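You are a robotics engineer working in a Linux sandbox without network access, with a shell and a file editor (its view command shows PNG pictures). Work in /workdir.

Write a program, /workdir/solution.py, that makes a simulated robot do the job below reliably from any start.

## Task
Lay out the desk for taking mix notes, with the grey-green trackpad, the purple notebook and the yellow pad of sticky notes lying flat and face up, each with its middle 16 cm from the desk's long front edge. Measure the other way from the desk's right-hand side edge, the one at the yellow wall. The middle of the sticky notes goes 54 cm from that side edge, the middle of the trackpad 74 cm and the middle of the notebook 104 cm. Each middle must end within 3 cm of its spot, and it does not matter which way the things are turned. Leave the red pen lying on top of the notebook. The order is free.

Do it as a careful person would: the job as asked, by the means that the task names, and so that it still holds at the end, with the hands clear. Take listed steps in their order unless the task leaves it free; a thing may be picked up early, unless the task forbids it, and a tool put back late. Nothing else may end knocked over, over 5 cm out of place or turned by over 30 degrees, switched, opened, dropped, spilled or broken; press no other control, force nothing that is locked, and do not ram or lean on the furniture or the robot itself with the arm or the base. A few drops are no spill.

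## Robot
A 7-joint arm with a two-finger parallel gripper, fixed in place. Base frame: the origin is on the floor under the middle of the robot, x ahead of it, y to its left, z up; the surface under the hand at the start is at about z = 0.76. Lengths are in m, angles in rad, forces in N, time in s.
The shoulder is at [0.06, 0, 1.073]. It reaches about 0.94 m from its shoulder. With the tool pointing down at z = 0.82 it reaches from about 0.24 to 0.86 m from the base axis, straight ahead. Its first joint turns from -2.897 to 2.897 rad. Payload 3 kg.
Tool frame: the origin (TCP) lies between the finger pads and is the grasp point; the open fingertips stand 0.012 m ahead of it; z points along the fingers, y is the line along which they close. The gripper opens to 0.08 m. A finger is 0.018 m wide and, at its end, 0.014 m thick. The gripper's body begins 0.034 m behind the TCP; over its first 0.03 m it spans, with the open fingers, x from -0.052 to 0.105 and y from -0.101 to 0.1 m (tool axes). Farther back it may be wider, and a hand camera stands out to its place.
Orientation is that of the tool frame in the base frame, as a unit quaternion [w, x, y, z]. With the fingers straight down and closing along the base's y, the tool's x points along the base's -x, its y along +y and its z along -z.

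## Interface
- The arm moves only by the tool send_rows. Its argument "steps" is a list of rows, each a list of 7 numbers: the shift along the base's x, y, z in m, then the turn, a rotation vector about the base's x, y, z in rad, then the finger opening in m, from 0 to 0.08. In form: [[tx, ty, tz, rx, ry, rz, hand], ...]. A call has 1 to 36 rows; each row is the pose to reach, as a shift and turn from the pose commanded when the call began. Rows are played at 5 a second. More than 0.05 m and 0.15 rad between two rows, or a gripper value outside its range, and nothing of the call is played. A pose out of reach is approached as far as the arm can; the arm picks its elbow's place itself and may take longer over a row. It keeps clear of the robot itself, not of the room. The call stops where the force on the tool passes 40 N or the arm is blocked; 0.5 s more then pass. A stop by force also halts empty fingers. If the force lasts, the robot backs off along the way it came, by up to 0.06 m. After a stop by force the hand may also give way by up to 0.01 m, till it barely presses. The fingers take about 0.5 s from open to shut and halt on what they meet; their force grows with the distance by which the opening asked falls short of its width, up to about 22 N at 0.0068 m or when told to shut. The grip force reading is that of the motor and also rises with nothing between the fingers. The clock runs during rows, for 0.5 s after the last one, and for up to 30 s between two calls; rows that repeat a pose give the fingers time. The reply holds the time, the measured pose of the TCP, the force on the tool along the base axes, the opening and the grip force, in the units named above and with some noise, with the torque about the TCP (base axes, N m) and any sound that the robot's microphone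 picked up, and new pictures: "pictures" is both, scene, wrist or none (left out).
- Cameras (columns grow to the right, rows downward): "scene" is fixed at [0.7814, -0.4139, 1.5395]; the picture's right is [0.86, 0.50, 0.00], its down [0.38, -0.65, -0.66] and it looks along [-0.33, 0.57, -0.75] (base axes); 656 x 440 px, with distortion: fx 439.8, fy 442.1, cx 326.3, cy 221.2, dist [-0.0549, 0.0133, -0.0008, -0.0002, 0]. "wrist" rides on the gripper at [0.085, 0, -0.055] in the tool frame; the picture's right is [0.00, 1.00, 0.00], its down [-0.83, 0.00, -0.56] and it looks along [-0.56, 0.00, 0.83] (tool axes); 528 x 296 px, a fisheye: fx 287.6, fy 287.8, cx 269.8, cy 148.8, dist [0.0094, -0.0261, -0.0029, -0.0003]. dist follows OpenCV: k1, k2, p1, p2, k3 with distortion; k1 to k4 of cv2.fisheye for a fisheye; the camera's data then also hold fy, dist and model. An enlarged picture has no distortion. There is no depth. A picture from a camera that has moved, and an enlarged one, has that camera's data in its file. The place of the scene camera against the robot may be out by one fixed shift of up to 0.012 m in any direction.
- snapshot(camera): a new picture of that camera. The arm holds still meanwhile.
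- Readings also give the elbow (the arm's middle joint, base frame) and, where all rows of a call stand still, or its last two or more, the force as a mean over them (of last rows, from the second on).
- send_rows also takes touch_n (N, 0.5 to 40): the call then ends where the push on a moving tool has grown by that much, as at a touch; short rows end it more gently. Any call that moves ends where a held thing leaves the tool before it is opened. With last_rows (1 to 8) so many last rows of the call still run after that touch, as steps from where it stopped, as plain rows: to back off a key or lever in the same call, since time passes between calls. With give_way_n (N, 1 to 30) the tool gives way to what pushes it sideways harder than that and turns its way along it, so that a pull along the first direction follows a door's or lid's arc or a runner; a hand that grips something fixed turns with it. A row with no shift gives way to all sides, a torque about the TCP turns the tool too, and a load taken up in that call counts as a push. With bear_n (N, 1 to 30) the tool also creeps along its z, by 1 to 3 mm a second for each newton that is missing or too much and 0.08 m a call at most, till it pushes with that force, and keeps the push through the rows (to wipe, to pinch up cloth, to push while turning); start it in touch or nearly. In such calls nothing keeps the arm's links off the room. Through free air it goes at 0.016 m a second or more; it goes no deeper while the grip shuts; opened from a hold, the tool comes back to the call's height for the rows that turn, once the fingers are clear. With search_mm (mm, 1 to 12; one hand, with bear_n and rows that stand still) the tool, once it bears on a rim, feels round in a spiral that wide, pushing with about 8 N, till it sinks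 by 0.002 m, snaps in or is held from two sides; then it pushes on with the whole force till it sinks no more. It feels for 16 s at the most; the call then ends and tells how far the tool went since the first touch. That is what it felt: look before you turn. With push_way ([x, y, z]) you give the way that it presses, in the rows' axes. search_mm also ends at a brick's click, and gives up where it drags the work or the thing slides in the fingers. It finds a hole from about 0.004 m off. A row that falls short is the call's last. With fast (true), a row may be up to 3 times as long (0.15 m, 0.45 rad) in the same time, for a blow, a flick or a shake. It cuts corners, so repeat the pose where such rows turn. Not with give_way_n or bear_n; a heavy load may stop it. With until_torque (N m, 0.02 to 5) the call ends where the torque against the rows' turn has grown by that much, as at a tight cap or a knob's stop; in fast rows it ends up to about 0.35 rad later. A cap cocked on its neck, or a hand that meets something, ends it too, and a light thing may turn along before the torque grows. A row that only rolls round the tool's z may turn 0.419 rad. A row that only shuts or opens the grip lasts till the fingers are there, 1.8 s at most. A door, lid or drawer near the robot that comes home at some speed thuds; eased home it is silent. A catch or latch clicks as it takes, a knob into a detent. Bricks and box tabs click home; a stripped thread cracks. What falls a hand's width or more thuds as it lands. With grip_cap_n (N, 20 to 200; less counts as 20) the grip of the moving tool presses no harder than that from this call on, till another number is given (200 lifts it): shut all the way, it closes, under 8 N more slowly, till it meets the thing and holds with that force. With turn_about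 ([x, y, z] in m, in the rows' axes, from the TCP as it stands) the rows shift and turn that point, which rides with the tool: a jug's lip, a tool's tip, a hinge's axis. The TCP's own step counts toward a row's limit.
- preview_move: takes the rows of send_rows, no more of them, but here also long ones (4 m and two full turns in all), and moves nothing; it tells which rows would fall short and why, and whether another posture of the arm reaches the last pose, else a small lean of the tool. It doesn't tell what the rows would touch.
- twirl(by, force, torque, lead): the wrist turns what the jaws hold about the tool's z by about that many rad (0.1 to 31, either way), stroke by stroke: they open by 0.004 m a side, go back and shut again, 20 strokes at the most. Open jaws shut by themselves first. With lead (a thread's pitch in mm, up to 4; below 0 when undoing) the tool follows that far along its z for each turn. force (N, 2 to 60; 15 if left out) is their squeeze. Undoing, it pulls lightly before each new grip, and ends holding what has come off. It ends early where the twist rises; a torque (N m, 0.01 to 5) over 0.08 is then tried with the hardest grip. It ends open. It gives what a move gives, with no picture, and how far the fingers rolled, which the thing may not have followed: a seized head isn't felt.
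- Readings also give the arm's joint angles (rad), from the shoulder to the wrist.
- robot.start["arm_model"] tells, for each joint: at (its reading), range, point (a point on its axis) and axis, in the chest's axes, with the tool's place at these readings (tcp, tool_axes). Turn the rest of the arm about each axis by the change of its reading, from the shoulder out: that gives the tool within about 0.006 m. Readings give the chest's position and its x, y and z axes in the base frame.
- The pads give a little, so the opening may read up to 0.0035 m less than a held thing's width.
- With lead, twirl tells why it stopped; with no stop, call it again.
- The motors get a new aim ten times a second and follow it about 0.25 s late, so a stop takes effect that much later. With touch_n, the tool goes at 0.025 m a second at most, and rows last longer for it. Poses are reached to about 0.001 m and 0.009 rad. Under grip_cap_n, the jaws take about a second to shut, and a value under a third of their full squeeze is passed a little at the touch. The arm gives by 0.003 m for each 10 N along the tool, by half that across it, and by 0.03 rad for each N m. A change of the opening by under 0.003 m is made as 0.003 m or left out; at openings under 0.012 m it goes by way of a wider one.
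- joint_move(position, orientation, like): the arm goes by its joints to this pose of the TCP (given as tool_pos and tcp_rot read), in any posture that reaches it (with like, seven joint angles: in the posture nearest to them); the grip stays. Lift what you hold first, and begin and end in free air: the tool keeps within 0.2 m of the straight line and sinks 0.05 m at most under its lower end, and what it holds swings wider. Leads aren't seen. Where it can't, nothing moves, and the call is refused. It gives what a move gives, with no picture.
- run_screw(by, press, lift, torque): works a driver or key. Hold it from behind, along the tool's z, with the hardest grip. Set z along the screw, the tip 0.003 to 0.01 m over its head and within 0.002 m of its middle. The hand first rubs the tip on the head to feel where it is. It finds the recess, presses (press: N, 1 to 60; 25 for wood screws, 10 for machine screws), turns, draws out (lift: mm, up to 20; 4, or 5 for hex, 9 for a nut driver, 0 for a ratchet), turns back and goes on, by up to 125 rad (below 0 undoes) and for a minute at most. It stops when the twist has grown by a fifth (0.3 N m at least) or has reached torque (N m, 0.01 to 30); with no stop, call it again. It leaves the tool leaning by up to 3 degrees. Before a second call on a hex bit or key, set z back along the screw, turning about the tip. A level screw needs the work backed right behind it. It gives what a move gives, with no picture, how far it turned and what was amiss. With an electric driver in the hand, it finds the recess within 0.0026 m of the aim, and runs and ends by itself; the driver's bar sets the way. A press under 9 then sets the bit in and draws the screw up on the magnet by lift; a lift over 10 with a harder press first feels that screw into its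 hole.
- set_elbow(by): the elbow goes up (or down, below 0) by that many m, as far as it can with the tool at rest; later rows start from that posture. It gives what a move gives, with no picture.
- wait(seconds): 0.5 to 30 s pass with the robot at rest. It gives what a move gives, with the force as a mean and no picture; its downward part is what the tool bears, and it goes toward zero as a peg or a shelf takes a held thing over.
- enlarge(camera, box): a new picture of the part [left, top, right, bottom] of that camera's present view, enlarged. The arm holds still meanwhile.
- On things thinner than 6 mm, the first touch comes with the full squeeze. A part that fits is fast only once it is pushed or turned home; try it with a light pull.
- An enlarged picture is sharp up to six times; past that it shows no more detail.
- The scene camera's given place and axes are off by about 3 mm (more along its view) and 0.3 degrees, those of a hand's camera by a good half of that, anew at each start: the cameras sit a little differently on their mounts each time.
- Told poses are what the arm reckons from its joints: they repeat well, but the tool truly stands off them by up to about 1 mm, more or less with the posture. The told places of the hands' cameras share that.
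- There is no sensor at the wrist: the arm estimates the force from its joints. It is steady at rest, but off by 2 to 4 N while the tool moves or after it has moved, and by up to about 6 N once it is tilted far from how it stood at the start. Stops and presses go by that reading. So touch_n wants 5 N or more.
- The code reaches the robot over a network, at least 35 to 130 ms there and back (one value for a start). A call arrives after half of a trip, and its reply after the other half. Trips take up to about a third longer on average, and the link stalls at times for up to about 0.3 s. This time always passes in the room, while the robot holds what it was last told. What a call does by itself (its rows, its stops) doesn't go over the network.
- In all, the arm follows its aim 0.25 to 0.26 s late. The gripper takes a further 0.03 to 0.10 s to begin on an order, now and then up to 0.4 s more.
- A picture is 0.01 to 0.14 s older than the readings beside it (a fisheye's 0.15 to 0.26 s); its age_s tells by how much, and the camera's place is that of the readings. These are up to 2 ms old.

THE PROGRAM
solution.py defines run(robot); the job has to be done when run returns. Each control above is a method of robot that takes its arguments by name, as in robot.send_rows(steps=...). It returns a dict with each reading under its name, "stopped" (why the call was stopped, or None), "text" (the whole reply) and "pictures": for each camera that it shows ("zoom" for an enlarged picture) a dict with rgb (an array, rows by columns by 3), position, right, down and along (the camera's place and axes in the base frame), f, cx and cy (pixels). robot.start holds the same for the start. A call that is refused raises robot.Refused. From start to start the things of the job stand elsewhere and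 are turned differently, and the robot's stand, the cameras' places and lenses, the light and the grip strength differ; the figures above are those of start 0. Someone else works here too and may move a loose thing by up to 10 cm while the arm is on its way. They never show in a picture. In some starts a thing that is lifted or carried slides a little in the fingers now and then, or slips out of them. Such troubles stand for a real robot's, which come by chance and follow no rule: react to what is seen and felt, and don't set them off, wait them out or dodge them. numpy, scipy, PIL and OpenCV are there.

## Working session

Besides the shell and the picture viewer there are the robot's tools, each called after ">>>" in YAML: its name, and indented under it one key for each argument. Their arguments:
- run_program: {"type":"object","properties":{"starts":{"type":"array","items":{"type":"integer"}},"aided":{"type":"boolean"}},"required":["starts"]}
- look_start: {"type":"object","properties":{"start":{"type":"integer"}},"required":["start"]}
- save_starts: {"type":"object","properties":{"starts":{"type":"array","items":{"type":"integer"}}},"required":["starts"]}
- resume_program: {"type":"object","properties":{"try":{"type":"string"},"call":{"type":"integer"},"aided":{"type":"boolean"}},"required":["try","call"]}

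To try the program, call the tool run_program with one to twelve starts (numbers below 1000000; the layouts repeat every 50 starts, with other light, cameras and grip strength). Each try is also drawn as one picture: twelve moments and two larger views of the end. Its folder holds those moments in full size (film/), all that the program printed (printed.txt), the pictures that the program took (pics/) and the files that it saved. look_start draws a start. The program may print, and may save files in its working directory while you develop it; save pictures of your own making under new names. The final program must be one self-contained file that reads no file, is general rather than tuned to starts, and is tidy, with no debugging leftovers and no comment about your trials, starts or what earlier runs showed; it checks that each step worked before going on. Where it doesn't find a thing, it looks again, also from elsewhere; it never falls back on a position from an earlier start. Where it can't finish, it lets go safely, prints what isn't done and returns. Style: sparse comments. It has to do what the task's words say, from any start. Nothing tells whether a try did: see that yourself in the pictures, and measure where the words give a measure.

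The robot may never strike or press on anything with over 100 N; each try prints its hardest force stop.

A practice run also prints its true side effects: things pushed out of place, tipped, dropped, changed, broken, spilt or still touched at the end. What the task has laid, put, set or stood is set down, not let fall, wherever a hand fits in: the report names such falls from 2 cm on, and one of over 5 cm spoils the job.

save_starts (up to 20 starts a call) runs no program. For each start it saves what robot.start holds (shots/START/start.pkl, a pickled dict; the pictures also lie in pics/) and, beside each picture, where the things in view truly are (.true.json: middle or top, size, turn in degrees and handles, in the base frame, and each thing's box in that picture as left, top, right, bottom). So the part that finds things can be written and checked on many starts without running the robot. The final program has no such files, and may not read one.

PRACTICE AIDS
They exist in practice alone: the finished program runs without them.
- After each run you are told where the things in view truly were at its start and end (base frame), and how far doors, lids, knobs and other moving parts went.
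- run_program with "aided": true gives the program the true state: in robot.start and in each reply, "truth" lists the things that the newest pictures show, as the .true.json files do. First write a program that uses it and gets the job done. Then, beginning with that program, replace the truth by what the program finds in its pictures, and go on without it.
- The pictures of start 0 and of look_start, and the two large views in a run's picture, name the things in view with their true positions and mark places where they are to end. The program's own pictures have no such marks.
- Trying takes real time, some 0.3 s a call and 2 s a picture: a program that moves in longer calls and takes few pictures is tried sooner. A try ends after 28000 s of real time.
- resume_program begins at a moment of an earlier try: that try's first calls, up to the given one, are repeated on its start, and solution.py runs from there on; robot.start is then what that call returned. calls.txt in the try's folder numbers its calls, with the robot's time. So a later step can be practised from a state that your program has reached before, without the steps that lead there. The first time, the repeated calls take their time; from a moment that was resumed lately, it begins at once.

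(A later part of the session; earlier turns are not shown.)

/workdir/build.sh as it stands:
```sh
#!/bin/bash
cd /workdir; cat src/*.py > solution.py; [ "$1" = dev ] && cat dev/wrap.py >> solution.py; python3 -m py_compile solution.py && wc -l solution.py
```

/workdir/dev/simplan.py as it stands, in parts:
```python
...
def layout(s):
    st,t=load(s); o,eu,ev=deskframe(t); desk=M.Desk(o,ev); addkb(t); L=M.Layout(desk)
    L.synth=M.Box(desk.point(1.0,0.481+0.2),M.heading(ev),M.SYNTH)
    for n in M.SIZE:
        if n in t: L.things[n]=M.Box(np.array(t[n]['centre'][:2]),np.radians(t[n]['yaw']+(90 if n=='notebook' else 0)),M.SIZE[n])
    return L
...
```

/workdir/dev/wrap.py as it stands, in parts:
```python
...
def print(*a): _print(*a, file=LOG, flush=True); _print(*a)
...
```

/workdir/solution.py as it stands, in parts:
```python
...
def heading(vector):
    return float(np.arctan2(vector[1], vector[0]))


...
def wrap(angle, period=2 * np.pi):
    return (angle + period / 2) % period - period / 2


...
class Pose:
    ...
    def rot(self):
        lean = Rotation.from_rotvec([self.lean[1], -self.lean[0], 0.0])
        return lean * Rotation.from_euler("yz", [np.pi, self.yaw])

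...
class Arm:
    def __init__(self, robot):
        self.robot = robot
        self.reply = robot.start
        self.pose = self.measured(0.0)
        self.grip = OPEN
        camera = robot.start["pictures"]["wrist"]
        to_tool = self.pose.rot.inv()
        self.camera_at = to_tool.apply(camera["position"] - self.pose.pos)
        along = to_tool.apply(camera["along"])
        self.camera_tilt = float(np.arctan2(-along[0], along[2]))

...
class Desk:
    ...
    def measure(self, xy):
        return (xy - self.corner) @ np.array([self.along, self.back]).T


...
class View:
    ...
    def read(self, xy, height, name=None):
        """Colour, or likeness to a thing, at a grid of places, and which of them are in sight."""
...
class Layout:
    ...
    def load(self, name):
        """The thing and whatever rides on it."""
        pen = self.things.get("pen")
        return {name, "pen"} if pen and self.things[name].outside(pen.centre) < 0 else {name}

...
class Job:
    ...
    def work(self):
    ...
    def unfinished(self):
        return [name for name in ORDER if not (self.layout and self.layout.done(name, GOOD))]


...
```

View /workdir/runs/039_start49/film.png

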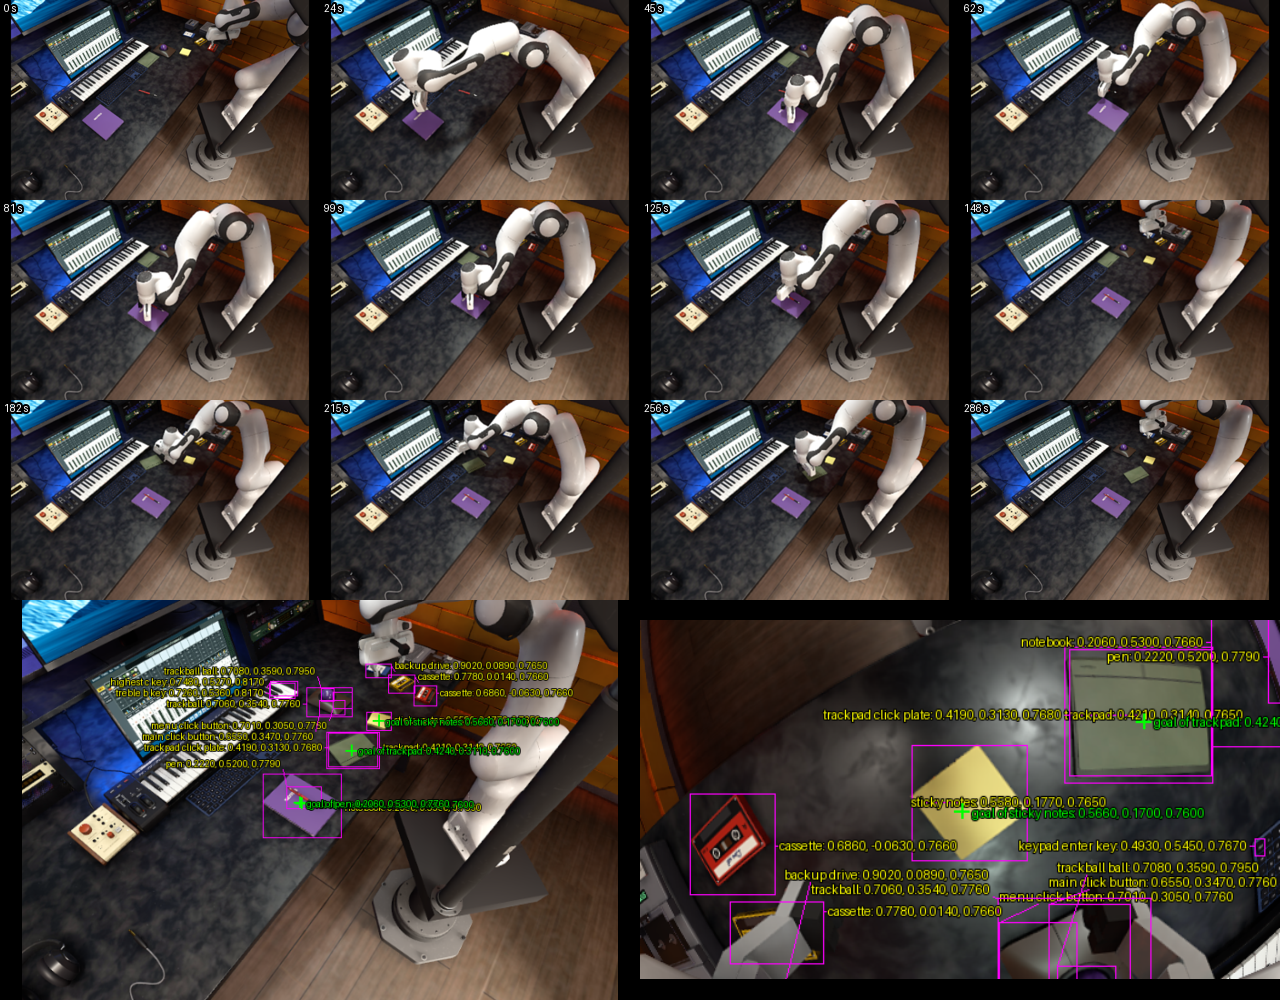

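>>> run_program:
  starts: [7736,9149,4429,5534,3308,6612,8846,2244,1121,9900]

```text
start 7736: the program ran to its end; ended at 244 s after 142 calls; force stops 0; side effects: none; picture: runs/040_start7736/film.png
truly, at the start (base frame, m): trackpad middle [0.603, -0.511, 0.765], turned -135.0 degrees; desk front top [0.594, -0.141, 0.76], turned -135.0 degrees; notebook middle [0.815, 0.009, 0.766], turned -135.0 degrees; pen middle [0.496, -0.142, 0.765], turned -69.0 degrees; sticky notes middle [0.32, -0.542, 0.765], turned -134.0 degrees; main click button middle [0.452, -0.547, 0.776], slid to -0.0 (shut 0.0, open 0.001); menu click button middle [0.411, -0.593, 0.776], slid to -0.0 (shut 0.0, open 0.001); trackball ball middle [0.465, -0.599, 0.795], turned -135.0 degrees; trackball middle [0.46, -0.598, 0.776], turned -133.0 degrees; cassette middle [0.042, -0.58, 0.766], turned -128.0 degrees; cassette middle [0.12, -0.672, 0.766], turned -147.0 degrees; trackpad click plate middle [0.602, -0.51, 0.768], slid to -0.0 (shut 0.0, open 0.001)
truly, at the end (base frame, m): trackpad middle [0.422, -0.314, 0.765], turned -156.0 degrees; desk front top [0.594, -0.141, 0.76], turned -135.0 degrees; notebook middle [0.643, -0.094, 0.766], turned -135.0 degrees; pen middle [0.634, -0.101, 0.777], turned -45.0 degrees; sticky notes middle [0.28, -0.453, 0.765], turned -133.0 degrees; menu click button middle [0.411, -0.593, 0.776], slid to -0.0 (shut 0.0, open 0.001); main click button middle [0.452, -0.547, 0.776], slid to -0.0 (shut 0.0, open 0.001); trackpad click plate middle [0.421, -0.312, 0.768], slid to -0.0 (shut 0.0, open 0.001); trackball ball middle [0.465, -0.599, 0.795], turned -135.0 degrees; trackball middle [0.46, -0.598, 0.776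], turned -133.0 degrees; cassette middle [0.12, -0.672, 0.766], turned -147.0 degrees; cassette middle [0.042, -0.58, 0.766], turned -128.0 degrees; backup drive middle [0.194, -0.795, 0.765], turned -127.0 degrees; treble b key middle [0.642, -0.621, 0.817], turned to -0.0 degrees (shut 0.0, open 3.0); highest c key middle [0.633, -0.642, 0.817], turned to -0.0 degrees (shut 0.0, open 3.0); keypad enter key middle [0.652, -0.382, 0.767], slid to -0.0 (shut 0.0, open 0.001)
truly, parts that move: main click button slides from 0 (shut) to 1 (open) mm: -0 at the start, -0 to -0 on the way, -0 at the end; menu click button slides from 0 (shut) to 1 (open) mm: -0 at the start, -0 to -0 on the way, -0 at the end; trackpad click plate slides from 0 (shut) to 1 (open) mm: -0 at the start, -0 to -0 on the way, -0 at the end; copy button slides from 0 (shut) to 2 (open) mm: -0 at the start, -0 to -0 on the way, -0 at the end; cassette lid turns from 0 (shut) to 100 (open) degrees: 0.3 at the start, 0.3 to 0.3 on the way, 0.3 at the end; tape rewind key slides from 0 (shut) to 3 (open) mm: -0 at the start, -0 to -0 on the way, -0 at the end; tape play key slides from 0 (shut) to 3 (open) mm: -0 at the start, -0 to -0 on the way, -0 at the end; tape eject key turns from 0 (shut) to 12 (open) degrees: -0 at the start, -0 to -0 on the way, -0 at the end
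Sticky notes: someone may have moved the sticky notes.
The desk is laid out.

start 9149: the program ran to its end; ended at 265 s after 158 calls; force stops 0; side effects: none; picture: runs/040_start9149/film.png
truly, at the start (base frame, m): trackpad middle [0.617, 0.497, 0.765], turned -45.0 degrees; desk front top [0.247, 0.488, 0.76], turned -45.0 degrees; notebook middle [0.109, 0.834, 0.766], turned -45.0 degrees; pen middle [0.283, 0.544, 0.765], turned -119.0 degrees; sticky notes middle [0.661, 0.185, 0.765], turned -124.0 degrees; main click button middle [0.653, 0.346, 0.776], slid to -0.0 (shut 0.0, open 0.001); menu click button middle [0.699, 0.305, 0.776], slid to -0.0 (shut 0.0, open 0.001); trackball ball middle [0.705, 0.36, 0.795], turned -45.0 degrees; trackball middle [0.704, 0.354, 0.776], turned -42.0 degrees; trackpad click plate middle [0.616, 0.496, 0.768], slid to -0.0 (shut 0.0, open 0.001); cassette middle [0.686, -0.063, 0.766], turned -38.0 degrees; cassette middle [0.778, 0.014, 0.766], turned -57.0 degrees; keypad enter key middle [0.513, 0.531, 0.767], slid to -0.0 (shut 0.0, open 0.001); keypad full-stop key middle [0.5, 0.544, 0.767], slid to -0.0 (shut 0.0, open 0.001); keypad tab key middle [0.526, 0.544, 0.767], slid to -0.0 (shut 0.0, open 0.001); keypad three key middle [0.513, 0.557, 0.767], slid to -0.0 (shut 0.0, open 0.001)
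truly, at the end (base frame, m): trackpad middle [0.42, 0.314, 0.765], turned -67.0 degrees; desk front top [0.247, 0.488, 0.76], turned -45.0 degrees; notebook middle [0.205, 0.53, 0.766], turned -45.0 degrees; pen middle [0.212, 0.53, 0.778], turned -135.0 degrees; sticky notes middle [0.557, 0.177, 0.765], turned -124.0 degrees; menu click button middle [0.7, 0.305, 0.776], slid to -0.0 (shut 0.0, open 0.001); main click button middle [0.654, 0.347, 0.776], slid to -0.0 (shut 0.0, open 0.001); trackpad click plate middle [0.418, 0.313, 0.768], slid to -0.0 (shut 0.0, open 0.001); trackball ball middle [0.706, 0.36, 0.795], turned -45.0 degrees; trackball middle [0.706, 0.354, 0.776], turned -43.0 degrees; cassette middle [0.686, -0.063, 0.766], turned -38.0 degrees; cassette middle [0.778, 0.014, 0.766], turned -57.0 degrees; backup drive middle [0.902, 0.089, 0.765], turned -37.0 degrees; treble b key middle [0.726, 0.536, 0.817], turned to -0.0 degrees (shut 0.0, open 3.0); highest c key middle [0.748, 0.527, 0.817], turned to -0.0 degrees (shut 0.0, open 3.0); keypad enter key middle [0.492, 0.545, 0.767], slid to -0.0 (shut 0.0, open 0.001)
truly, parts that move: main click button slides from 0 (shut) to 1 (open) mm: -0 at the start, -0 to -0 on the way, -0 at the end; menu click button slides from 0 (shut) to 1 (open) mm: -0 at the start, -0 to -0 on the way, -0 at the end; trackpad click plate slides from 0 (shut) to 1 (open) mm: -0 at the start, -0 to -0 on the way, -0 at the end; keypad enter key slides from 0 (shut) to 1 (open) mm: -0 at the start, -0 to -0 on the way, -0 at the end; keypad full-stop key slides from 0 (shut) to 1 (open) mm: -0 at the start, -0 to -0 on the way, -0 at the end; keypad tab key slides from 0 (shut) to 1 (open) mm: -0 at the start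, -0 to -0 on the way, -0 at the end; keypad three key slides from 0 (shut) to 1 (open) mm: -0 at the start, -0 to -0 on the way, -0 at the end; cassette lid turns from 0 (shut) to 100 (open) degrees: 0.3 at the start, 0.3 to 0.3 on the way, 0.3 at the end
Notebook: someone may have moved the notebook.
The desk is laid out.

start 4429: the program ran to its end; ended at 248 s after 141 calls; force stops 0; side effects: none; picture: runs/040_start4429/film.png
truly, at the start (base frame, m): trackpad middle [0.788, 0.165, 0.765], turned -90.0 degrees; desk front top [0.52, 0.42, 0.76], turned -90.0 degrees; notebook middle [0.563, 0.706, 0.766], turned -90.0 degrees; pen middle [0.497, 0.276, 0.765], turned -37.0 degrees; sticky notes middle [0.61, -0.08, 0.765], turned -90.0 degrees
truly, at the end (base frame, m): trackpad middle [0.522, 0.167, 0.765], turned -110.0 degrees; desk front top [0.52, 0.42, 0.76], turned -90.0 degrees; notebook middle [0.52, 0.471, 0.766], turned -90.0 degrees; pen middle [0.519, 0.461, 0.777], turned 0.0 degrees; sticky notes middle [0.521, -0.026, 0.765], turned -90.0 degrees; menu click button middle [0.71, -0.029, 0.776], slid to -0.0 (shut 0.0, open 0.001); main click button middle [0.708, 0.032, 0.776], slid to -0.0 (shut 0.0, open 0.001); trackpad click plate middle [0.521, 0.167, 0.768], slid to -0.0 (shut 0.0, open 0.001); trackball ball middle [0.753, 0.004, 0.795], turned -90.0 degrees; trackball middle [0.749, 0.001, 0.776], turned -88.0 degrees; cassette middle [0.56, -0.29, 0.766], turned -102.0 degrees; cassette middle [0.44, -0.28, 0.766], turned -83.0 degrees; backup drive middle [0.7, -0.325, 0.765], turned -82.0 degrees; treble b key middle [0.893, 0.115, 0.817], turned to -0.0 degrees (shut 0.0, open 3.0); highest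 c key middle [0.902, 0.094, 0.817], turned to -0.0 degrees (shut 0.0, open 3.0); treble a key middle [0.892, 0.139, 0.817], turned to -0.0 degrees (shut 0.0, open 3.0)
truly, parts that move: tape rewind key slides from 0 (shut) to 3 (open) mm: -0 at the start, -0 to -0 on the way, -0 at the end; cassette lid turns from 0 (shut) to 100 (open) degrees: 0.3 at the start, 0.3 to 0.3 on the way, 0.3 at the end; tape play key slides from 0 (shut) to 3 (open) mm: -0 at the start, -0 to -0 on the way, -0 at the end; treble e key turns from 0 (shut) to 3 (open) degrees: -0 at the start, -0 to -0 on the way, -0 at the end; treble d key turns from 0 (shut) to 3 (open) degrees: -0 at the start, -0 to -0 on the way, -0 at the end; treble f key turns from 0 (shut) to 3 (open) degrees: -0 at the start, -0 to -0 on the way, -0 at the end; treble c key turns from 0 (shut) to 3 (open) degrees: -0 at the start, -0 to -0 on the way, -0 at the end; treble g key turns from 0 (shut) to 3 (open) degrees: -0 at the start, -0 to -0 on the way, -0 at the end
Trackpad: someone may have moved the sticky notes.
The desk is laid out.

start 5534: the program ran to its end; ended at 298 s after 167 calls; force stops 0; side effects: none; picture: runs/040_start5534/film.png
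truly, at the start (base frame, m): trackpad middle [0.738, 0.115, 0.765], turned -90.0 degrees; desk front top [0.47, 0.37, 0.76], turned -90.0 degrees; notebook middle [0.537, 0.716, 0.766], turned -90.0 degrees; pen middle [0.415, 0.245, 0.765], turned -55.0 degrees; sticky notes middle [0.56, -0.13, 0.765], turned -90.0 degrees; main click button middle [0.657, -0.017, 0.776], slid to -0.0 (shut 0.0, open 0.001); trackball ball middle [0.703, -0.045, 0.795], turned -90.0 degrees; menu click button middle [0.66, -0.079, 0.776], slid to -0.0 (shut 0.0, open 0.001); keypad enter key middle [0.688, 0.212, 0.767], slid to -0.0 (shut 0.0, open 0.001); trackpad click plate middle [0.736, 0.115, 0.768], slid to -0.0 (shut 0.0, open 0.001); keypad full-stop key middle [0.688, 0.231, 0.767], slid to -0.0 (shut 0.0, open 0.001); keypad tab key middle [0.706, 0.213, 0.767], slid to -0.0 (shut 0.0, open 0.001); trackball middle [0.698, -0.048, 0.776], turned -88.0 degrees; keypad three key middle [0.706, 0.231, 0.767], slid to -0.0 (shut 0.0, open 0.001); keypad equals key middle [0.725, 0.213, 0.768], slid to -0.0 (shut 0.0, open 0.001); keypad zero key middle [0.688, 0.258, 0.767], slid to -0.0 (shut 0.0, open 0.001)
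truly, at the end (base frame, m): trackpad middle [0.472, 0.127, 0.765], turned -111.0 degrees; desk front top [0.47, 0.37, 0.76], turned -90.0 degrees; notebook middle [0.471, 0.429, 0.766], turned -90.0 degrees; pen middle [0.469, 0.425, 0.778], turned 1.0 degrees; sticky notes middle [0.471, -0.071, 0.765], turned -90.0 degrees; menu click button middle [0.66, -0.079, 0.776], slid to -0.0 (shut 0.0, open 0.001); main click button middle [0.657, -0.017, 0.776], slid to -0.0 (shut 0.0, open 0.001); trackpad click plate middle [0.47, 0.128, 0.768], slid to -0.0 (shut 0.0, open 0.001); trackball ball middle [0.703, -0.045, 0.795], turned -90.0 degrees; trackball middle [0.698, -0.048, 0.776], turned -88.0 degrees; cassette middle [0.51, -0.34, 0.766], turned -102.0 degrees; cassette middle [0.39, -0.33, 0.766], turned -83.0 degrees; backup drive middle [0.65, -0.375, 0.765], turned -82.0 degrees; treble b key middle [0.843, 0.065, 0.817], turned to -0.0 degrees (shut 0.0, open 3.0); highest c key middle [0.852, 0.044, 0.817], turned to -0.0 degrees (shut 0.0, open 3.0); keypad enter key middle [0.682, 0.24, 0.767], slid to -0.0 (shut 0.0, open 0.001)
truly, parts that move: main click button slides from 0 (shut) to 1 (open) mm: -0 at the start, -0 to -0 on the way, -0 at the end; menu click button slides from 0 (shut) to 1 (open) mm: -0 at the start, -0 to -0 on the way, -0 at the end; keypad enter key slides from 0 (shut) to 1 (open) mm: -0 at the start, -0 to -0 on the way, -0 at the end; trackpad click plate slides from 0 (shut) to 1 (open) mm: -0 at the start, -0 to -0 on the way, -0 at the end; keypad full-stop key slides from 0 (shut) to 1 (open) mm: -0 at the start, -0 to -0 on the way, -0 at the end; keypad tab key slides from 0 (shut) to 1 (open) mm: -0 at the start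, -0 to -0 on the way, -0 at the end; keypad three key slides from 0 (shut) to 1 (open) mm: -0 at the start, -0 to -0 on the way, -0 at the end; keypad equals key slides from 0 (shut) to 1 (open) mm: -0 at the start, -0 to -0 on the way, -0 at the end
Notebook: someone may have moved the notebook.
Trackpad: someone may have moved the sticky notes.
The desk is laid out.

start 3308: the program ran to its end; ended at 133 s after 88 calls; force stops 0; side effects: none; picture: runs/040_start3308/film.png
truly, at the start (base frame, m): trackpad middle [0.688, 0.426, 0.765], turned -45.0 degrees; desk front top [0.318, 0.417, 0.76], turned -45.0 degrees; notebook middle [0.164, 0.75, 0.766], turned -45.0 degrees; pen middle [0.342, 0.441, 0.765], turned 105.0 degrees; sticky notes middle [0.706, 0.136, 0.765], turned 123.0 degrees; main click button middle [0.724, 0.275, 0.776], slid to -0.0 (shut 0.0, open 0.001); menu click button middle [0.77, 0.234, 0.776], slid to -0.0 (shut 0.0, open 0.001); keypad enter key middle [0.584, 0.46, 0.767], slid to -0.0 (shut 0.0, open 0.001); trackball ball middle [0.776, 0.289, 0.795], turned -45.0 degrees; keypad full-stop key middle [0.571, 0.473, 0.767], slid to -0.0 (shut 0.0, open 0.001); keypad tab key middle [0.597, 0.473, 0.767], slid to -0.0 (shut 0.0, open 0.001); keypad zero key middle [0.551, 0.492, 0.767], slid to -0.0 (shut 0.0, open 0.001); keypad three key middle [0.583, 0.486, 0.767], slid to -0.0 (shut 0.0, open 0.001); trackpad click plate middle [0.687, 0.425, 0.768], slid to -0.0 (shut 0.0, open 0.001); trackball middle [0.775, 0.283, 0.776], turned -43.0 degrees; keypad two key middle [0.57, 0.499, 0.767], slid to -0.0 (shut 0.0, open 0.001)
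truly, at the end (base frame, m): trackpad middle [0.688, 0.426, 0.765], turned -45.0 degrees; desk front top [0.318, 0.417, 0.76], turned -45.0 degrees; notebook middle [0.282, 0.46, 0.766], turned -45.0 degrees; pen middle [0.282, 0.456, 0.778], turned 45.0 degrees; sticky notes middle [0.63, 0.107, 0.765], turned 123.0 degrees; second alt key middle [0.448, 0.592, 0.767], slid to -0.0 (shut 0.0, open 0.001); space bar middle [0.395, 0.644, 0.767], slid to -0.0 (shut 0.0, open 0.001); menu key middle [0.465, 0.576, 0.767], slid to -0.0 (shut 0.0, open 0.001); second control key middle [0.483, 0.558, 0.767], slid to -0.0 (shut 0.0, open 0.001); comma key middle [0.437, 0.629, 0.767], slid to -0.0 (shut 0.0, open 0.001); full-stop key middle [0.45, 0.616, 0.767], slid to -0.0 (shut 0.0, open 0.001); letter m key middle [0.424, 0.641, 0.767], slid to -0.0 (shut 0.0, open 0.001); slash key middle [0.463, 0.603, 0.767], slid to -0.0 (shut 0.0, open 0.001); letter n key middle [0.411, 0.654, 0.767], slid to -0.0 (shut 0.0, open 0.001); left arrow key middle [0.502, 0.539, 0.767], slid to -0.0 (shut 0.0, open 0.001); letter b key middle [0.398, 0.667, 0.767], slid to -0.0 (shut 0.0, open 0.001)
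truly, parts that move: main click button slides from 0 (shut) to 1 (open) mm: -0 at the start, -0 to -0 on the way, -0 at the end; menu click button slides from 0 (shut) to 1 (open) mm: -0 at the start, -0 to -0 on the way, -0 at the end; keypad enter key slides from 0 (shut) to 1 (open) mm: -0 at the start, -0 to -0 on the way, -0 at the end; keypad full-stop key slides from 0 (shut) to 1 (open) mm: -0 at the start, -0 to -0 on the way, -0 at the end; keypad tab key slides from 0 (shut) to 1 (open) mm: -0 at the start, -0 to -0 on the way, -0 at the end; keypad zero key slides from 0 (shut) to 1 (open) mm: -0 at the start, -0 to -0 on the way, -0 at the end; keypad three key slides from 0 (shut) to 1 (open) mm: -0 at the start, -0 to -0 on the way, -0 at the end; trackpad click plate slides from 0 (shut) to 1 (open) mm: -0 at the start, -0 to -0 on the way, -0 at the end
Notebook: someone may have moved the notebook.
Not in place: trackpad.

start 6612: the program ran to its end; ended at 229 s after 135 calls; force stops 0; side effects: none; picture: runs/040_start6612/film.png
truly, at the start (base frame, m): trackpad middle [0.639, -0.405, 0.765], turned -135.0 degrees; desk front top [0.629, -0.035, 0.76], turned -135.0 degrees; notebook middle [0.687, -0.074, 0.766], turned -135.0 degrees; pen middle [0.626, -0.169, 0.765], turned -37.0 degrees; sticky notes middle [0.339, -0.452, 0.765], turned -135.0 degrees; keypad zero key middle [0.704, -0.268, 0.767], slid to -0.0 (shut 0.0, open 0.001); keypad full-stop key middle [0.685, -0.288, 0.767], slid to -0.0 (shut 0.0, open 0.001); right arrow key middle [0.726, -0.245, 0.767], slid to -0.0 (shut 0.0, open 0.001); keypad enter key middle [0.672, -0.301, 0.767], slid to -0.0 (shut 0.0, open 0.001); down arrow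 key middle [0.739, -0.232, 0.767], slid to -0.0 (shut 0.0, open 0.001); left arrow key middle [0.752, -0.219, 0.767], slid to -0.0 (shut 0.0, open 0.001); second control key middle [0.771, -0.2, 0.767], slid to -0.0 (shut 0.0, open 0.001); keypad two key middle [0.711, -0.287, 0.767], slid to -0.0 (shut 0.0, open 0.001); keypad one key middle [0.723, -0.274, 0.767], slid to -0.0 (shut 0.0, open 0.001); keypad three key middle [0.698, -0.3, 0.767], slid to -0.0 (shut 0.0, open 0.001); keypad tab key middle [0.685, -0.314, 0.767], slid to -0.0 (shut 0.0, open 0.001)
truly, at the end (base frame, m): trackpad middle [0.454, -0.211, 0.765], turned -156.0 degrees; desk front top [0.629, -0.035, 0.76], turned -135.0 degrees; notebook middle [0.669, 0.009, 0.766], turned -135.0 degrees; pen middle [0.665, 0.007, 0.778], turned -45.0 degrees; sticky notes middle [0.315, -0.35, 0.765], turned -135.0 degrees; menu click button middle [0.446, -0.487, 0.776], slid to -0.0 (shut 0.0, open 0.001); main click button middle [0.488, -0.441, 0.776], slid to -0.0 (shut 0.0, open 0.001); trackpad click plate middle [0.453, -0.209, 0.768], slid to -0.0 (shut 0.0, open 0.001); trackball ball middle [0.501, -0.493, 0.795], turned -135.0 degrees; trackball middle [0.495, -0.492, 0.776], turned -133.0 degrees; cassette middle [0.156, -0.566, 0.766], turned -147.0 degrees; cassette middle [0.078, -0.474, 0.766], turned -128.0 degrees; backup drive middle [0.23, -0.689, 0.765], turned -127.0 degrees; treble b key middle [0.677, -0.514, 0.817], turned to -0.0 degrees (shut 0.0, open 3.0); highest c key middle [0.669, -0.536, 0.817], turned to -0.0 degrees (shut 0.0, open 3.0); keypad enter key middle [0.687, -0.279, 0.767], slid to -0.0 (shut 0.0, open 0.001)
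truly, parts that move: keypad zero key slides from 0 (shut) to 1 (open) mm: -0 at the start, -0 to -0 on the way, -0 at the end; keypad full-stop key slides from 0 (shut) to 1 (open) mm: -0 at the start, -0 to -0 on the way, -0 at the end; right arrow key slides from 0 (shut) to 1 (open) mm: -0 at the start, -0 to -0 on the way, -0 at the end; keypad enter key slides from 0 (shut) to 1 (open) mm: -0 at the start, -0 to -0 on the way, -0 at the end; down arrow key slides from 0 (shut) to 1 (open) mm: -0 at the start, -0 to -0 on the way, -0 at the end; left arrow key slides from 0 (shut) to 1 (open) mm: -0 at the start, -0 to -0 on the way, -0 at the end; second control key slides from 0 (shut) to 1 (open) mm: -0 at the start, -0 to -0 on the way, -0 at the end; keypad two key slides from 0 (shut) to 1 (open) mm: -0 at the start, -0 to -0 on the way, -0 at the end
The desk is laid out.

start 8846: the program ran to its end; ended at 205 s after 121 calls; force stops 0; side effects: none; picture: runs/040_start8846/film.png
truly, at the start (base frame, m): trackpad middle [0.641, 0.158, 0.765], turned -89.0 degrees; desk front top [0.52, 0.37, 0.76], turned -90.0 degrees; notebook middle [0.452, 0.719, 0.766], turned -90.0 degrees; pen middle [0.5, 0.086, 0.765], turned 132.0 degrees; sticky notes middle [0.586, -0.121, 0.765], turned -63.0 degrees
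truly, at the end (base frame, m): trackpad middle [0.522, 0.121, 0.765], turned -91.0 degrees; desk front top [0.52, 0.37, 0.76], turned -90.0 degrees; notebook middle [0.521, 0.421, 0.766], turned -90.0 degrees; pen middle [0.524, 0.42, 0.777], turned 180.0 degrees; sticky notes middle [0.52, -0.079, 0.765], turned -63.0 degrees; trackpad click plate middle [0.52, 0.121, 0.768], slid to -0.0 (shut 0.0, open 0.001); main click button middle [0.707, -0.017, 0.776], slid to -0.0 (shut 0.0, open 0.001); keypad enter key middle [0.738, 0.213, 0.767], slid to -0.0 (shut 0.0, open 0.001); keypad full-stop key middle [0.738, 0.231, 0.767], slid to -0.0 (shut 0.0, open 0.001); keypad tab key middle [0.756, 0.213, 0.767], slid to -0.0 (shut 0.0, open 0.001); keypad zero key middle [0.738, 0.258, 0.767], slid to -0.0 (shut 0.0, open 0.001); keypad three key middle [0.756, 0.231, 0.767], slid to -0.0 (shut 0.0, open 0.001); trackball ball middle [0.753, -0.045, 0.795], turned -90.0 degrees; keypad two key middle [0.756, 0.249, 0.767], slid to -0.0 (shut 0.0, open 0.001); keypad equals key middle [0.775, 0.213, 0.768], slid to -0.0 (shut 0.0, open 0.001); menu click button middle [0.71, -0.079, 0.776], slid to -0.0 (shut 0.0, open 0.001)
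truly, parts that move: tape rewind key slides from 0 (shut) to 3 (open) mm: -0 at the start, -0 to -0 on the way, -0 at the end; cassette lid turns from 0 (shut) to 100 (open) degrees: 0.3 at the start, 0.3 to 0.3 on the way, 0.3 at the end; menu click button slides from 0 (shut) to 1 (open) mm: -0 at the start, -0 to -0 on the way, -0 at the end; treble e key turns from 0 (shut) to 3 (open) degrees: -0 at the start, -0 to -0 on the way, -0 at the end; treble d key turns from 0 (shut) to 3 (open) degrees: -0 at the start, -0 to -0 on the way, -0 at the end; treble f key turns from 0 (shut) to 3 (open) degrees: -0 at the start, -0 to -0 on the way, -0 at the end; treble c key turns from 0 (shut) to 3 (open) degrees: -0 at the start, -0 to -0 on the way, -0 at the end; keypad enter key slides from 0 (shut) to 1 (open) mm: -0 at the start, -0 to -0 on the way, -0 at the end
Pen: it did not arrive in the fingers.
Pen: someone may have moved the pen.
The desk is laid out.

start 2244: the program ran to its end; ended at 250 s after 154 calls; force stops 0; side effects: none; picture: runs/040_start2244/film.png
truly, at the start (base frame, m): trackpad middle [0.571, 0.257, 0.765], turned -90.0 degrees; desk front top [0.47, 0.37, 0.76], turned -90.0 degrees; notebook middle [0.499, 0.688, 0.766], turned -90.0 degrees; pen middle [0.363, 0.442, 0.765], turned 10.0 degrees; sticky notes middle [0.507, -0.146, 0.765], turned 146.0 degrees; main click button middle [0.657, -0.017, 0.776], slid to -0.0 (shut 0.0, open 0.001); menu click button middle [0.66, -0.079, 0.776], slid to -0.0 (shut 0.0, open 0.001); trackball ball middle [0.703, -0.045, 0.795], turned -90.0 degrees; cassette middle [0.39, -0.33, 0.766], turned -83.0 degrees; trackball middle [0.698, -0.048, 0.776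], turned -88.0 degrees; cassette middle [0.51, -0.34, 0.766], turned -102.0 degrees; trackpad click plate middle [0.569, 0.257, 0.768], slid to -0.0 (shut 0.0, open 0.001)
truly, at the end (base frame, m): trackpad middle [0.471, 0.125, 0.765], turned -87.0 degrees; desk front top [0.47, 0.37, 0.76], turned -90.0 degrees; notebook middle [0.471, 0.429, 0.766], turned -90.0 degrees; pen middle [0.471, 0.423, 0.778], turned 0.0 degrees; sticky notes middle [0.471, -0.07, 0.765], turned 146.0 degrees; menu click button middle [0.66, -0.079, 0.776], slid to -0.0 (shut 0.0, open 0.001); main click button middle [0.657, -0.017, 0.776], slid to -0.0 (shut 0.0, open 0.001); trackpad click plate middle [0.469, 0.125, 0.768], slid to -0.0 (shut 0.0, open 0.001); trackball ball middle [0.703, -0.045, 0.795], turned -90.0 degrees; trackball middle [0.698, -0.048, 0.776], turned -88.0 degrees; cassette middle [0.51, -0.34, 0.766], turned -102.0 degrees; cassette middle [0.39, -0.33, 0.766], turned -83.0 degrees; backup drive middle [0.65, -0.375, 0.765], turned -82.0 degrees; keypad enter key middle [0.688, 0.212, 0.767], slid to -0.0 (shut 0.0, open 0.001); keypad tab key middle [0.706, 0.213, 0.767], slid to -0.0 (shut 0.0, open 0.001); treble b key middle [0.843, 0.065, 0.817], turned to -0.0 degrees (shut 0.0, open 3.0)
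truly, parts that move: main click button slides from 0 (shut) to 1 (open) mm: -0 at the start, -0 to -0 on the way, -0 at the end; menu click button slides from 0 (shut) to 1 (open) mm: -0 at the start, -0 to -0 on the way, -0 at the end; trackpad click plate slides from 0 (shut) to 1 (open) mm: -0 at the start, -0 to -0 on the way, -0 at the end; cassette lid turns from 0 (shut) to 100 (open) degrees: 0.3 at the start, 0.3 to 0.3 on the way, 0.3 at the end; tape rewind key slides from 0 (shut) to 3 (open) mm: -0 at the start, -0 to -0 on the way, -0 at the end; copy button slides from 0 (shut) to 2 (open) mm: -0 at the start, -0 to -0 on the way, -0 at the end; treble d key turns from 0 (shut) to 3 (open) degrees: -0 at the start, -0 to -0 on the way, -0 at the end; treble e key turns from 0 (shut) to 3 (open) degrees: -0 at the start, -0 to -0 on the way, -0 at the end
Notebook: someone may have moved the notebook.
The desk is laid out.

start 1121: the program ran to its end; ended at 218 s after 130 calls; force stops 0; side effects: none; picture: runs/040_start1121/film.png
truly, at the start (base frame, m): trackpad middle [0.646, 0.144, 0.765], turned -90.0 degrees; desk front top [0.52, 0.32, 0.76], turned -90.0 degrees; notebook middle [0.515, 0.606, 0.766], turned -90.0 degrees; pen middle [0.436, 0.307, 0.765], turned -180.0 degrees; sticky notes middle [0.61, -0.18, 0.765], turned -90.0 degrees
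truly, at the end (base frame, m): trackpad middle [0.521, 0.069, 0.765], turned -90.0 degrees; desk front top [0.52, 0.32, 0.76], turned -90.0 degrees; notebook middle [0.52, 0.372, 0.766], turned -90.0 degrees; pen middle [0.523, 0.365, 0.778], turned -180.0 degrees; sticky notes middle [0.519, -0.126, 0.765], turned -90.0 degrees; menu click button middle [0.71, -0.129, 0.776], slid to -0.0 (shut 0.0, open 0.001); main click button middle [0.707, -0.067, 0.776], slid to -0.0 (shut 0.0, open 0.001); trackpad click plate middle [0.519, 0.069, 0.768], slid to -0.0 (shut 0.0, open 0.001); trackball ball middle [0.753, -0.095, 0.795], turned -90.0 degrees; trackball middle [0.748, -0.098, 0.776], turned -88.0 degrees; cassette middle [0.56, -0.39, 0.766], turned -102.0 degrees; cassette middle [0.44, -0.38, 0.766], turned -83.0 degrees; backup drive middle [0.7, -0.425, 0.765], turned -82.0 degrees; keypad enter key middle [0.738, 0.162, 0.767], slid to -0.0 (shut 0.0, open 0.001); treble b key middle [0.893, 0.015, 0.817], turned to -0.0 degrees (shut 0.0, open 3.0); highest c key middle [0.902, -0.006, 0.817], turned to -0.0 degrees (shut 0.0, open 3.0)
truly, parts that move: cassette lid turns from 0 (shut) to 100 (open) degrees: 0.3 at the start, 0.3 to 0.3 on the way, 0.3 at the end; tape rewind key slides from 0 (shut) to 3 (open) mm: -0 at the start, -0 to -0 on the way, -0 at the end; copy button slides from 0 (shut) to 2 (open) mm: -0 at the start, -0 to -0 on the way, -0 at the end; treble d key turns from 0 (shut) to 3 (open) degrees: -0 at the start, -0 to -0 on the way, -0 at the end; treble e key turns from 0 (shut) to 3 (open) degrees: -0 at the start, -0 to -0 on the way, -0 at the end; treble c key turns from 0 (shut) to 3 (open) degrees: -0 at the start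, -0 to -0 on the way, -0 at the end; treble f key turns from 0 (shut) to 3 (open) degrees: -0 at the start, -0 to -0 on the way, -0 at the end; alto b key turns from 0 (shut) to 3 (open) degrees: -0 at the start, -0 to -0 on the way, -0 at the end
Pen: someone may have moved the pen.
The desk is laid out.

start 9900: the program ran to its end; ended at 245 s after 140 calls; force stops 0; side effects: none; picture: runs/040_start9900/film.png
truly, at the start (base frame, m): trackpad middle [0.788, 0.115, 0.765], turned -90.0 degrees; desk front top [0.52, 0.37, 0.76], turned -90.0 degrees; notebook middle [0.562, 0.477, 0.766], turned -90.0 degrees; pen middle [0.642, 0.112, 0.765], turned 131.0 degrees; sticky notes middle [0.601, -0.1, 0.765], turned 154.0 degrees
truly, at the end (base frame, m): trackpad middle [0.521, 0.113, 0.765], turned -109.0 degrees; desk front top [0.52, 0.37, 0.76], turned -90.0 degrees; notebook middle [0.518, 0.412, 0.766], turned -90.0 degrees; pen middle [0.521, 0.413, 0.778], turned 180.0 degrees; sticky notes middle [0.516, -0.085, 0.765], turned 154.0 degrees; menu click button middle [0.71, -0.079, 0.776], slid to -0.0 (shut 0.0, open 0.001); main click button middle [0.707, -0.017, 0.776], slid to -0.0 (shut 0.0, open 0.001); trackpad click plate middle [0.519, 0.114, 0.768], slid to -0.0 (shut 0.0, open 0.001); trackball ball middle [0.753, -0.045, 0.795], turned -90.0 degrees; trackball middle [0.748, -0.048, 0.776], turned -88.0 degrees; cassette middle [0.56, -0.34, 0.766], turned -102.0 degrees; cassette middle [0.44, -0.33, 0.766], turned -83.0 degrees; backup drive middle [0.7, -0.375, 0.765], turned -82.0 degrees; treble b key middle [0.893, 0.065, 0.817], turned to -0.0 degrees (shut 0.0, open 3.0); highest c key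 middle [0.902, 0.044, 0.817], turned to -0.0 degrees (shut 0.0, open 3.0); treble a key middle [0.892, 0.089, 0.817], turned to -0.0 degrees (shut 0.0, open 3.0)
truly, parts that move: tape rewind key slides from 0 (shut) to 3 (open) mm: -0 at the start, -0 to -0 on the way, -0 at the end; copy button slides from 0 (shut) to 2 (open) mm: -0 at the start, -0 to -0 on the way, -0 at the end; cassette lid turns from 0 (shut) to 100 (open) degrees: 0.3 at the start, 0.3 to 0.3 on the way, 0.3 at the end; treble e key turns from 0 (shut) to 3 (open) degrees: -0 at the start, -0 to -0 on the way, -0 at the end; treble f key turns from 0 (shut) to 3 (open) degrees: -0 at the start, -0 to -0 on the way, -0 at the end; treble d key turns from 0 (shut) to 3 (open) degrees: -0 at the start, -0 to -0 on the way, -0 at the end; treble c key turns from 0 (shut) to 3 (open) degrees: -0 at the start, -0 to -0 on the way, -0 at the end; keypad enter key slides from 0 (shut) to 1 (open) mm: -0 at the start, -0 to -0 on the way, -0 at the end
Trackpad: someone may have moved the trackpad.
The desk is laid out.
```

```bash
cd /workdir && cp solution.py /tmp/clean_v2.py && ./build.sh dev && ls runs/040_start3308/pics | head -80 | tr '\n' ' '
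```

```text
1164 solution.py
000_scene.json 000_scene.png 000_wrist.json 000_wrist.png 002_wrist.json 002_wrist.png 004_wrist.json 004_wrist.png 007_wrist.json 007_wrist.png 009_wrist.json 009_wrist.png 012_wrist.json 012_wrist.png 015_wrist.json 015_wrist.png 017_wrist.json 017_wrist.png 020_wrist.json 020_wrist.png 022_wrist.json 022_wrist.png 026_wrist.json 026_wrist.png 032_wrist.json 032_wrist.png 035_wrist.json 035_wrist.png 037_wrist.json 037_wrist.png 039_wrist.json 039_wrist.png 043_wrist.json 043_wrist.png 048_wrist.json 048_wrist.png 056_wrist.json 056_wrist.png 058_wrist.json 058_wrist.png 061_wrist.json 061_wrist.png 063_wrist.json 063_wrist.png 067_wrist.json 067_wrist.png 069_wrist.json 069_wrist.png 071_wrist.json 071_wrist.png 073_wrist.json 073_wrist.png 077_wrist.json 077_wrist.png 084_wrist.json 084_wrist.png 086_wrist.json 086_wrist.png 089_wrist.json 089_wrist.png 091_wrist.json 091_wrist.png 095_wrist.json 095_wrist.png 101_wrist.json 101_wrist.png 103_wrist.json 103_wrist.png 106_wrist.json 106_wrist.png 108_wrist.json 108_wrist.png 
```

>>> run_program:
  starts: [3308]
  aided: true

```text
start 3308: the program ran to its end; ended at 271 s after 160 calls; force stops 0; side effects: none; picture: runs/041_start3308/film.png
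truly, at the start (base frame, m): trackpad middle [0.688, 0.426, 0.765], turned -45.0 degrees; desk front top [0.318, 0.417, 0.76], turned -45.0 degrees; notebook middle [0.164, 0.75, 0.766], turned -45.0 degrees; pen middle [0.342, 0.441, 0.765], turned 105.0 degrees; sticky notes middle [0.706, 0.136, 0.765], turned 123.0 degrees; main click button middle [0.724, 0.275, 0.776], slid to -0.0 (shut 0.0, open 0.001); menu click button middle [0.77, 0.234, 0.776], slid to -0.0 (shut 0.0, open 0.001); keypad enter key middle [0.584, 0.46, 0.767], slid to -0.0 (shut 0.0, open 0.001); trackball ball middle [0.776, 0.289, 0.795], turned -45.0 degrees; keypad full-stop key middle [0.571, 0.473, 0.767], slid to -0.0 (shut 0.0, open 0.001); keypad tab key middle [0.597, 0.473, 0.767], slid to -0.0 (shut 0.0, open 0.001); keypad zero key middle [0.551, 0.492, 0.767], slid to -0.0 (shut 0.0, open 0.001); keypad three key middle [0.583, 0.486, 0.767], slid to -0.0 (shut 0.0, open 0.001); trackpad click plate middle [0.687, 0.425, 0.768], slid to -0.0 (shut 0.0, open 0.001); trackball middle [0.775, 0.283, 0.776], turned -43.0 degrees; keypad two key middle [0.57, 0.499, 0.767], slid to -0.0 (shut 0.0, open 0.001)
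truly, at the end (base frame, m): trackpad middle [0.497, 0.243, 0.765], turned -66.0 degrees; desk front top [0.318, 0.417, 0.76], turned -45.0 degrees; notebook middle [0.287, 0.453, 0.766], turned -45.0 degrees; pen middle [0.286, 0.449, 0.778], turned 45.0 degrees; sticky notes middle [0.635, 0.101, 0.765], turned 123.0 degrees; menu click button middle [0.77, 0.234, 0.776], slid to -0.0 (shut 0.0, open 0.001); main click button middle [0.724, 0.275, 0.776], slid to -0.0 (shut 0.0, open 0.001); trackpad click plate middle [0.495, 0.242, 0.768], slid to -0.0 (shut 0.0, open 0.001); trackball ball middle [0.776, 0.289, 0.795], turned -45.0 degrees; trackball middle [0.775, 0.283, 0.776], turned -43.0 degrees; cassette middle [0.849, -0.057, 0.766], turned -57.0 degrees; cassette middle [0.757, -0.134, 0.766], turned -38.0 degrees; backup drive middle [0.972, 0.018, 0.765], turned -37.0 degrees; treble b key middle [0.797, 0.465, 0.817], turned to -0.0 degrees (shut 0.0, open 3.0); highest c key middle [0.819, 0.456, 0.817], turned to -0.0 degrees (shut 0.0, open 3.0); treble a key middle [0.78, 0.482, 0.817], turned to -0.0 degrees (shut 0.0, open 3.0)
truly, parts that move: main click button slides from 0 (shut) to 1 (open) mm: -0 at the start, -0 to -0 on the way, -0 at the end; menu click button slides from 0 (shut) to 1 (open) mm: -0 at the start, -0 to -0 on the way, -0 at the end; keypad enter key slides from 0 (shut) to 1 (open) mm: -0 at the start, -0 to -0 on the way, -0 at the end; keypad full-stop key slides from 0 (shut) to 1 (open) mm: -0 at the start, -0 to -0 on the way, -0 at the end; keypad tab key slides from 0 (shut) to 1 (open) mm: -0 at the start, -0 to -0 on the way, -0 at the end; keypad zero key slides from 0 (shut) to 1 (open) mm: -0 at the start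, -0 to -0 on the way, -0 at the end; keypad three key slides from 0 (shut) to 1 (open) mm: -0 at the start, -0 to -0 on the way, -0 at the end; trackpad click plate slides from 0 (shut) to 1 (open) mm: -0 at the start, -0 to -0 on the way, -0 at the end
Trackpad: someone may have moved the trackpad.
Trackpad: someone may have moved the sticky notes.
The desk is laid out.
```

```bash
cd /workdir && cat runs/040_start3308/pics/002_wrist.json | head -c 700; echo; cat > dev/replay.py <<'E'
"""Replay a try offline from its saved pictures: python replay.py RUN_DIR [solution]"""
import sys, glob, json, importlib.util, pickle, os
import numpy as np
from PIL import Image
from scipy.spatial.transform import Rotation as R
d = sys.argv[1]
spec = importlib.util.spec_from_file_location('S', sys.argv[2] if len(sys.argv) > 2 else '/workdir/solution.py')
os.makedirs('/tmp/rp', exist_ok=True); os.chdir('/tmp/rp')
S = importlib.util.module_from_spec(spec); sys.modules['S'] = S; spec.loader.exec_module(S)
def pic(f):
    j = json.load(open(f[:-3] + 'json')); j = {k: (np.array(v) if isinstance(v, list) and k != 'dist' else v) for k, v in j.items()}
    j['rgb'] = np.array(Image.open(f).convert('RGB')); return j
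files = sorted(glob.glob(d + '/pics/*_wrist.png'))
class End(Exception): pass
class Robot:
    Refused = ValueError
    def __init__(s):
        p = pic(files[0]); s.i = 0
        s.rot = R.from_quat([0, 1, 0, 0]); s.pos = np.array(START)
        s.start = dict(s.reply(0.08), pictures={'wrist': p})
    def reply(s, w, dz=0):
        x, y, z, q = s.rot.as_quat()
        return dict(tool_pos=s.pos + [0, 0, dz], tcp_rot=[q, x, y, z], stopped=None, text='', clock=0, wrist_force=[0, 0, 0], grip_width=w)
    def send_rows(s, steps, **o):
        r = steps[-1]; s.pos = s.pos + r[:3]; s.rot = R.from_rotvec(r[3:6]) * s.rot
        return s.reply(max(r[6], 0.009), 0.003 * (o.get('touch_n') in (18, 12) and len(steps) < 13))
    def snapshot(s, camera):
        s.i += 1
        if s.i >= len(files): raise End
        return dict(pictures={'wrist': pic(files[s.i])})
p0 = pic(files[0]); START = p0['position'] - R.from_quat([0, 1, 0, 0]).apply([0.085, 0, -0.055])
rb = Robot(); job = S.Job(rb)
try: job.work()
except End: print('pictures ran out')
print(rb.i, len(files), job.unfinished())
E
cd dev && python -i replay.py /workdir/runs/040_start3308 <<'E' 2>&1 | cut -c1-170
print(open('/tmp/rp/log.txt').read())
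L=job.layout
print({k:(L.desk.measure(b.centre).round(4), round(np.degrees(S.wrap(b.angle-S.heading(L.desk.along),np.pi)),1)) for k,b in L.things.items()})
pickle.dump((L.desk.__dict__,{k:b.__dict__ for k,b in L.things.items()},L.synth.__dict__),open('/tmp/rp/layout.pkl','wb'))
E
grep -v "lower\|pushed\|resync" ../runs/041_start3308/log.txt | grep "desk\|ball\|keyb\|pry\|spot trackpad" | head -12 | cut -c1-150
```

```text
{"position": [0.3965, 0.2566, 1.2926], "right": [-0.6019, 0.7986, 0.001], "down": [0.7738, 0.5829, 0.2481], "along": [0.1975, 0.1501, -0.9688], "f": 287.6, "cx": 269.8, "cy": 148.8, "fy": 287.8, "dist": [0.0094, -0.0261, -0.0029, -0.0003], "model": "fisheye", "age_s": 0.226}
Notebook: someone may have moved the notebook.
34 35 ['trackpad']
>>>   spot notebook v4 [1.33  0.284] 89 s1.17 
  spot trackpad v4 [0.729 0.426] -0 s1.06 
  spot sticky notes v4 [0.508 0.232] -12 s1.10 
  spot pen v4 [0.985 0.192] -30 s1.26 
  spot keyboard v4 [1.025 0.42 ] 0 s0.76 
  spot ball v4 [0.575 0.389] 6 s1.14 
desk [ 0.902 -0.386] [0.705 0.709] err  synth 0.479 views 5
  spot notebook v5 [1.324 0.283] 90 s1.20 
  spot pen v6 [0.986 0.192] -30 s1.29 
drag notebook t0 [1.324 0.283]-3->[1.136 0.158] g0.06 lean0.00 yaw0.65
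   lower 3.0 F[0, 0, 0] w0.06
   dragged F[0, 0, 0] off[0. 0. 0.]
  spot notebook v10 [1.138 0.16 ] 90 s1.17 
  spot pen v11 [0.985 0.192] -30 s1.28 
carry pen t0 [0.985 0.192]-5->[1.138 0.16 ] g0.036 lean0.00 yaw1.05
   lower 0.0 F[0, 0, 0] w0.036
   lower 0.0 F[0, 0, 0] w0.009
  spot pen v16 [1.138 0.16 ] 90 s1.31 
  spot notebook v17 [1.137 0.16 ] 90 s1.16 
drag notebook t0 [1.137 0.16 ]-2->[1.036 0.16 ] g0.06 lean0.00 yaw0.51
MOVED? notebook v19 z0.034 true shift 
Notebook: someone may have moved the notebook.
  spot notebook v20 [1.137 0.16 ] 90 s1.18 
  spot pen v21 [1.138 0.159] 90 s1.32 
drag notebook t0 [1.137 0.16 ]-2->[1.036 0.16 ] g0.06 lean0.00 yaw0.51
   lower 3.0 F[0, 0, 0] w0.06
   dragged F[0, 0, 0] off[0. 0. 0.]
  spot notebook v25 [1.036 0.162] 90 s1.19 
  spot sticky notes v26 [0.509 0.232] -12 s1.30 
drag sticky notes t0 [0.509 0.232]-2->[0.542 0.156] g0.02 lean0.00 yaw-0.58
   lower 3.0 F[0, 0, 0] w0.02
   dragged F[0, 0, 0] off[0. 0. 0.]
  spot sticky notes v30 [0.542 0.158] -12 s1.32 
  spot trackpad v31 [0.726 0.426] 0 s1.09 
  spot notebook v32 [1.037 0.162] 90 s1.18 
  spot pen v33 [1.037 0.162] 89 s1.29 

>>> >>> {'notebook': (array([1.037, 0.162]), np.float64(89.7)), 'trackpad': (array([0.726, 0.426]), np.float64(0.4)), 'sticky notes': (array([0.542, 0.158]), np.float64(-
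>>> >>> 
  spot trackpad v5 [0.734 0.426] -0 s1.06 err [2. 2.] -0
  spot keyboard v5 [1.03 0.42] 0 s0.75 
  spot ball v5 [0.579 0.388] 5 s1.15 
desk [ 0.907 -0.392] [0.706 0.708] err [array([2., 4.]), array([2., 3.])] synth 0.478 views 6
  spot trackpad v28 [0.734 0.426] 0 s1.06 err [1. 1.] 0
pry trackpad t120 [0.649 0.338]-5->[0.676 0.323] g0.0 lean0.21 yaw1.57
  spot trackpad v31 [0.734 0.426] 0 s1.07 err [1. 1.] 0
pry trackpad t133 [0.648 0.338]-5->[0.676 0.323] g0.0 lean0.21 yaw1.57
  spot trackpad v34 [0.75  0.389] -22 s1.07 err [1. 2.] 0
  spot keyboard v35 [1.055 0.421] -1 s0.58 
  spot trackpad v38 [0.761 0.354] -20 s1.09 err [ 1. -0.] 0
  spot trackpad v41 [0.793 0.204] -20 s1.07 err [ 3. -1.] 0
```

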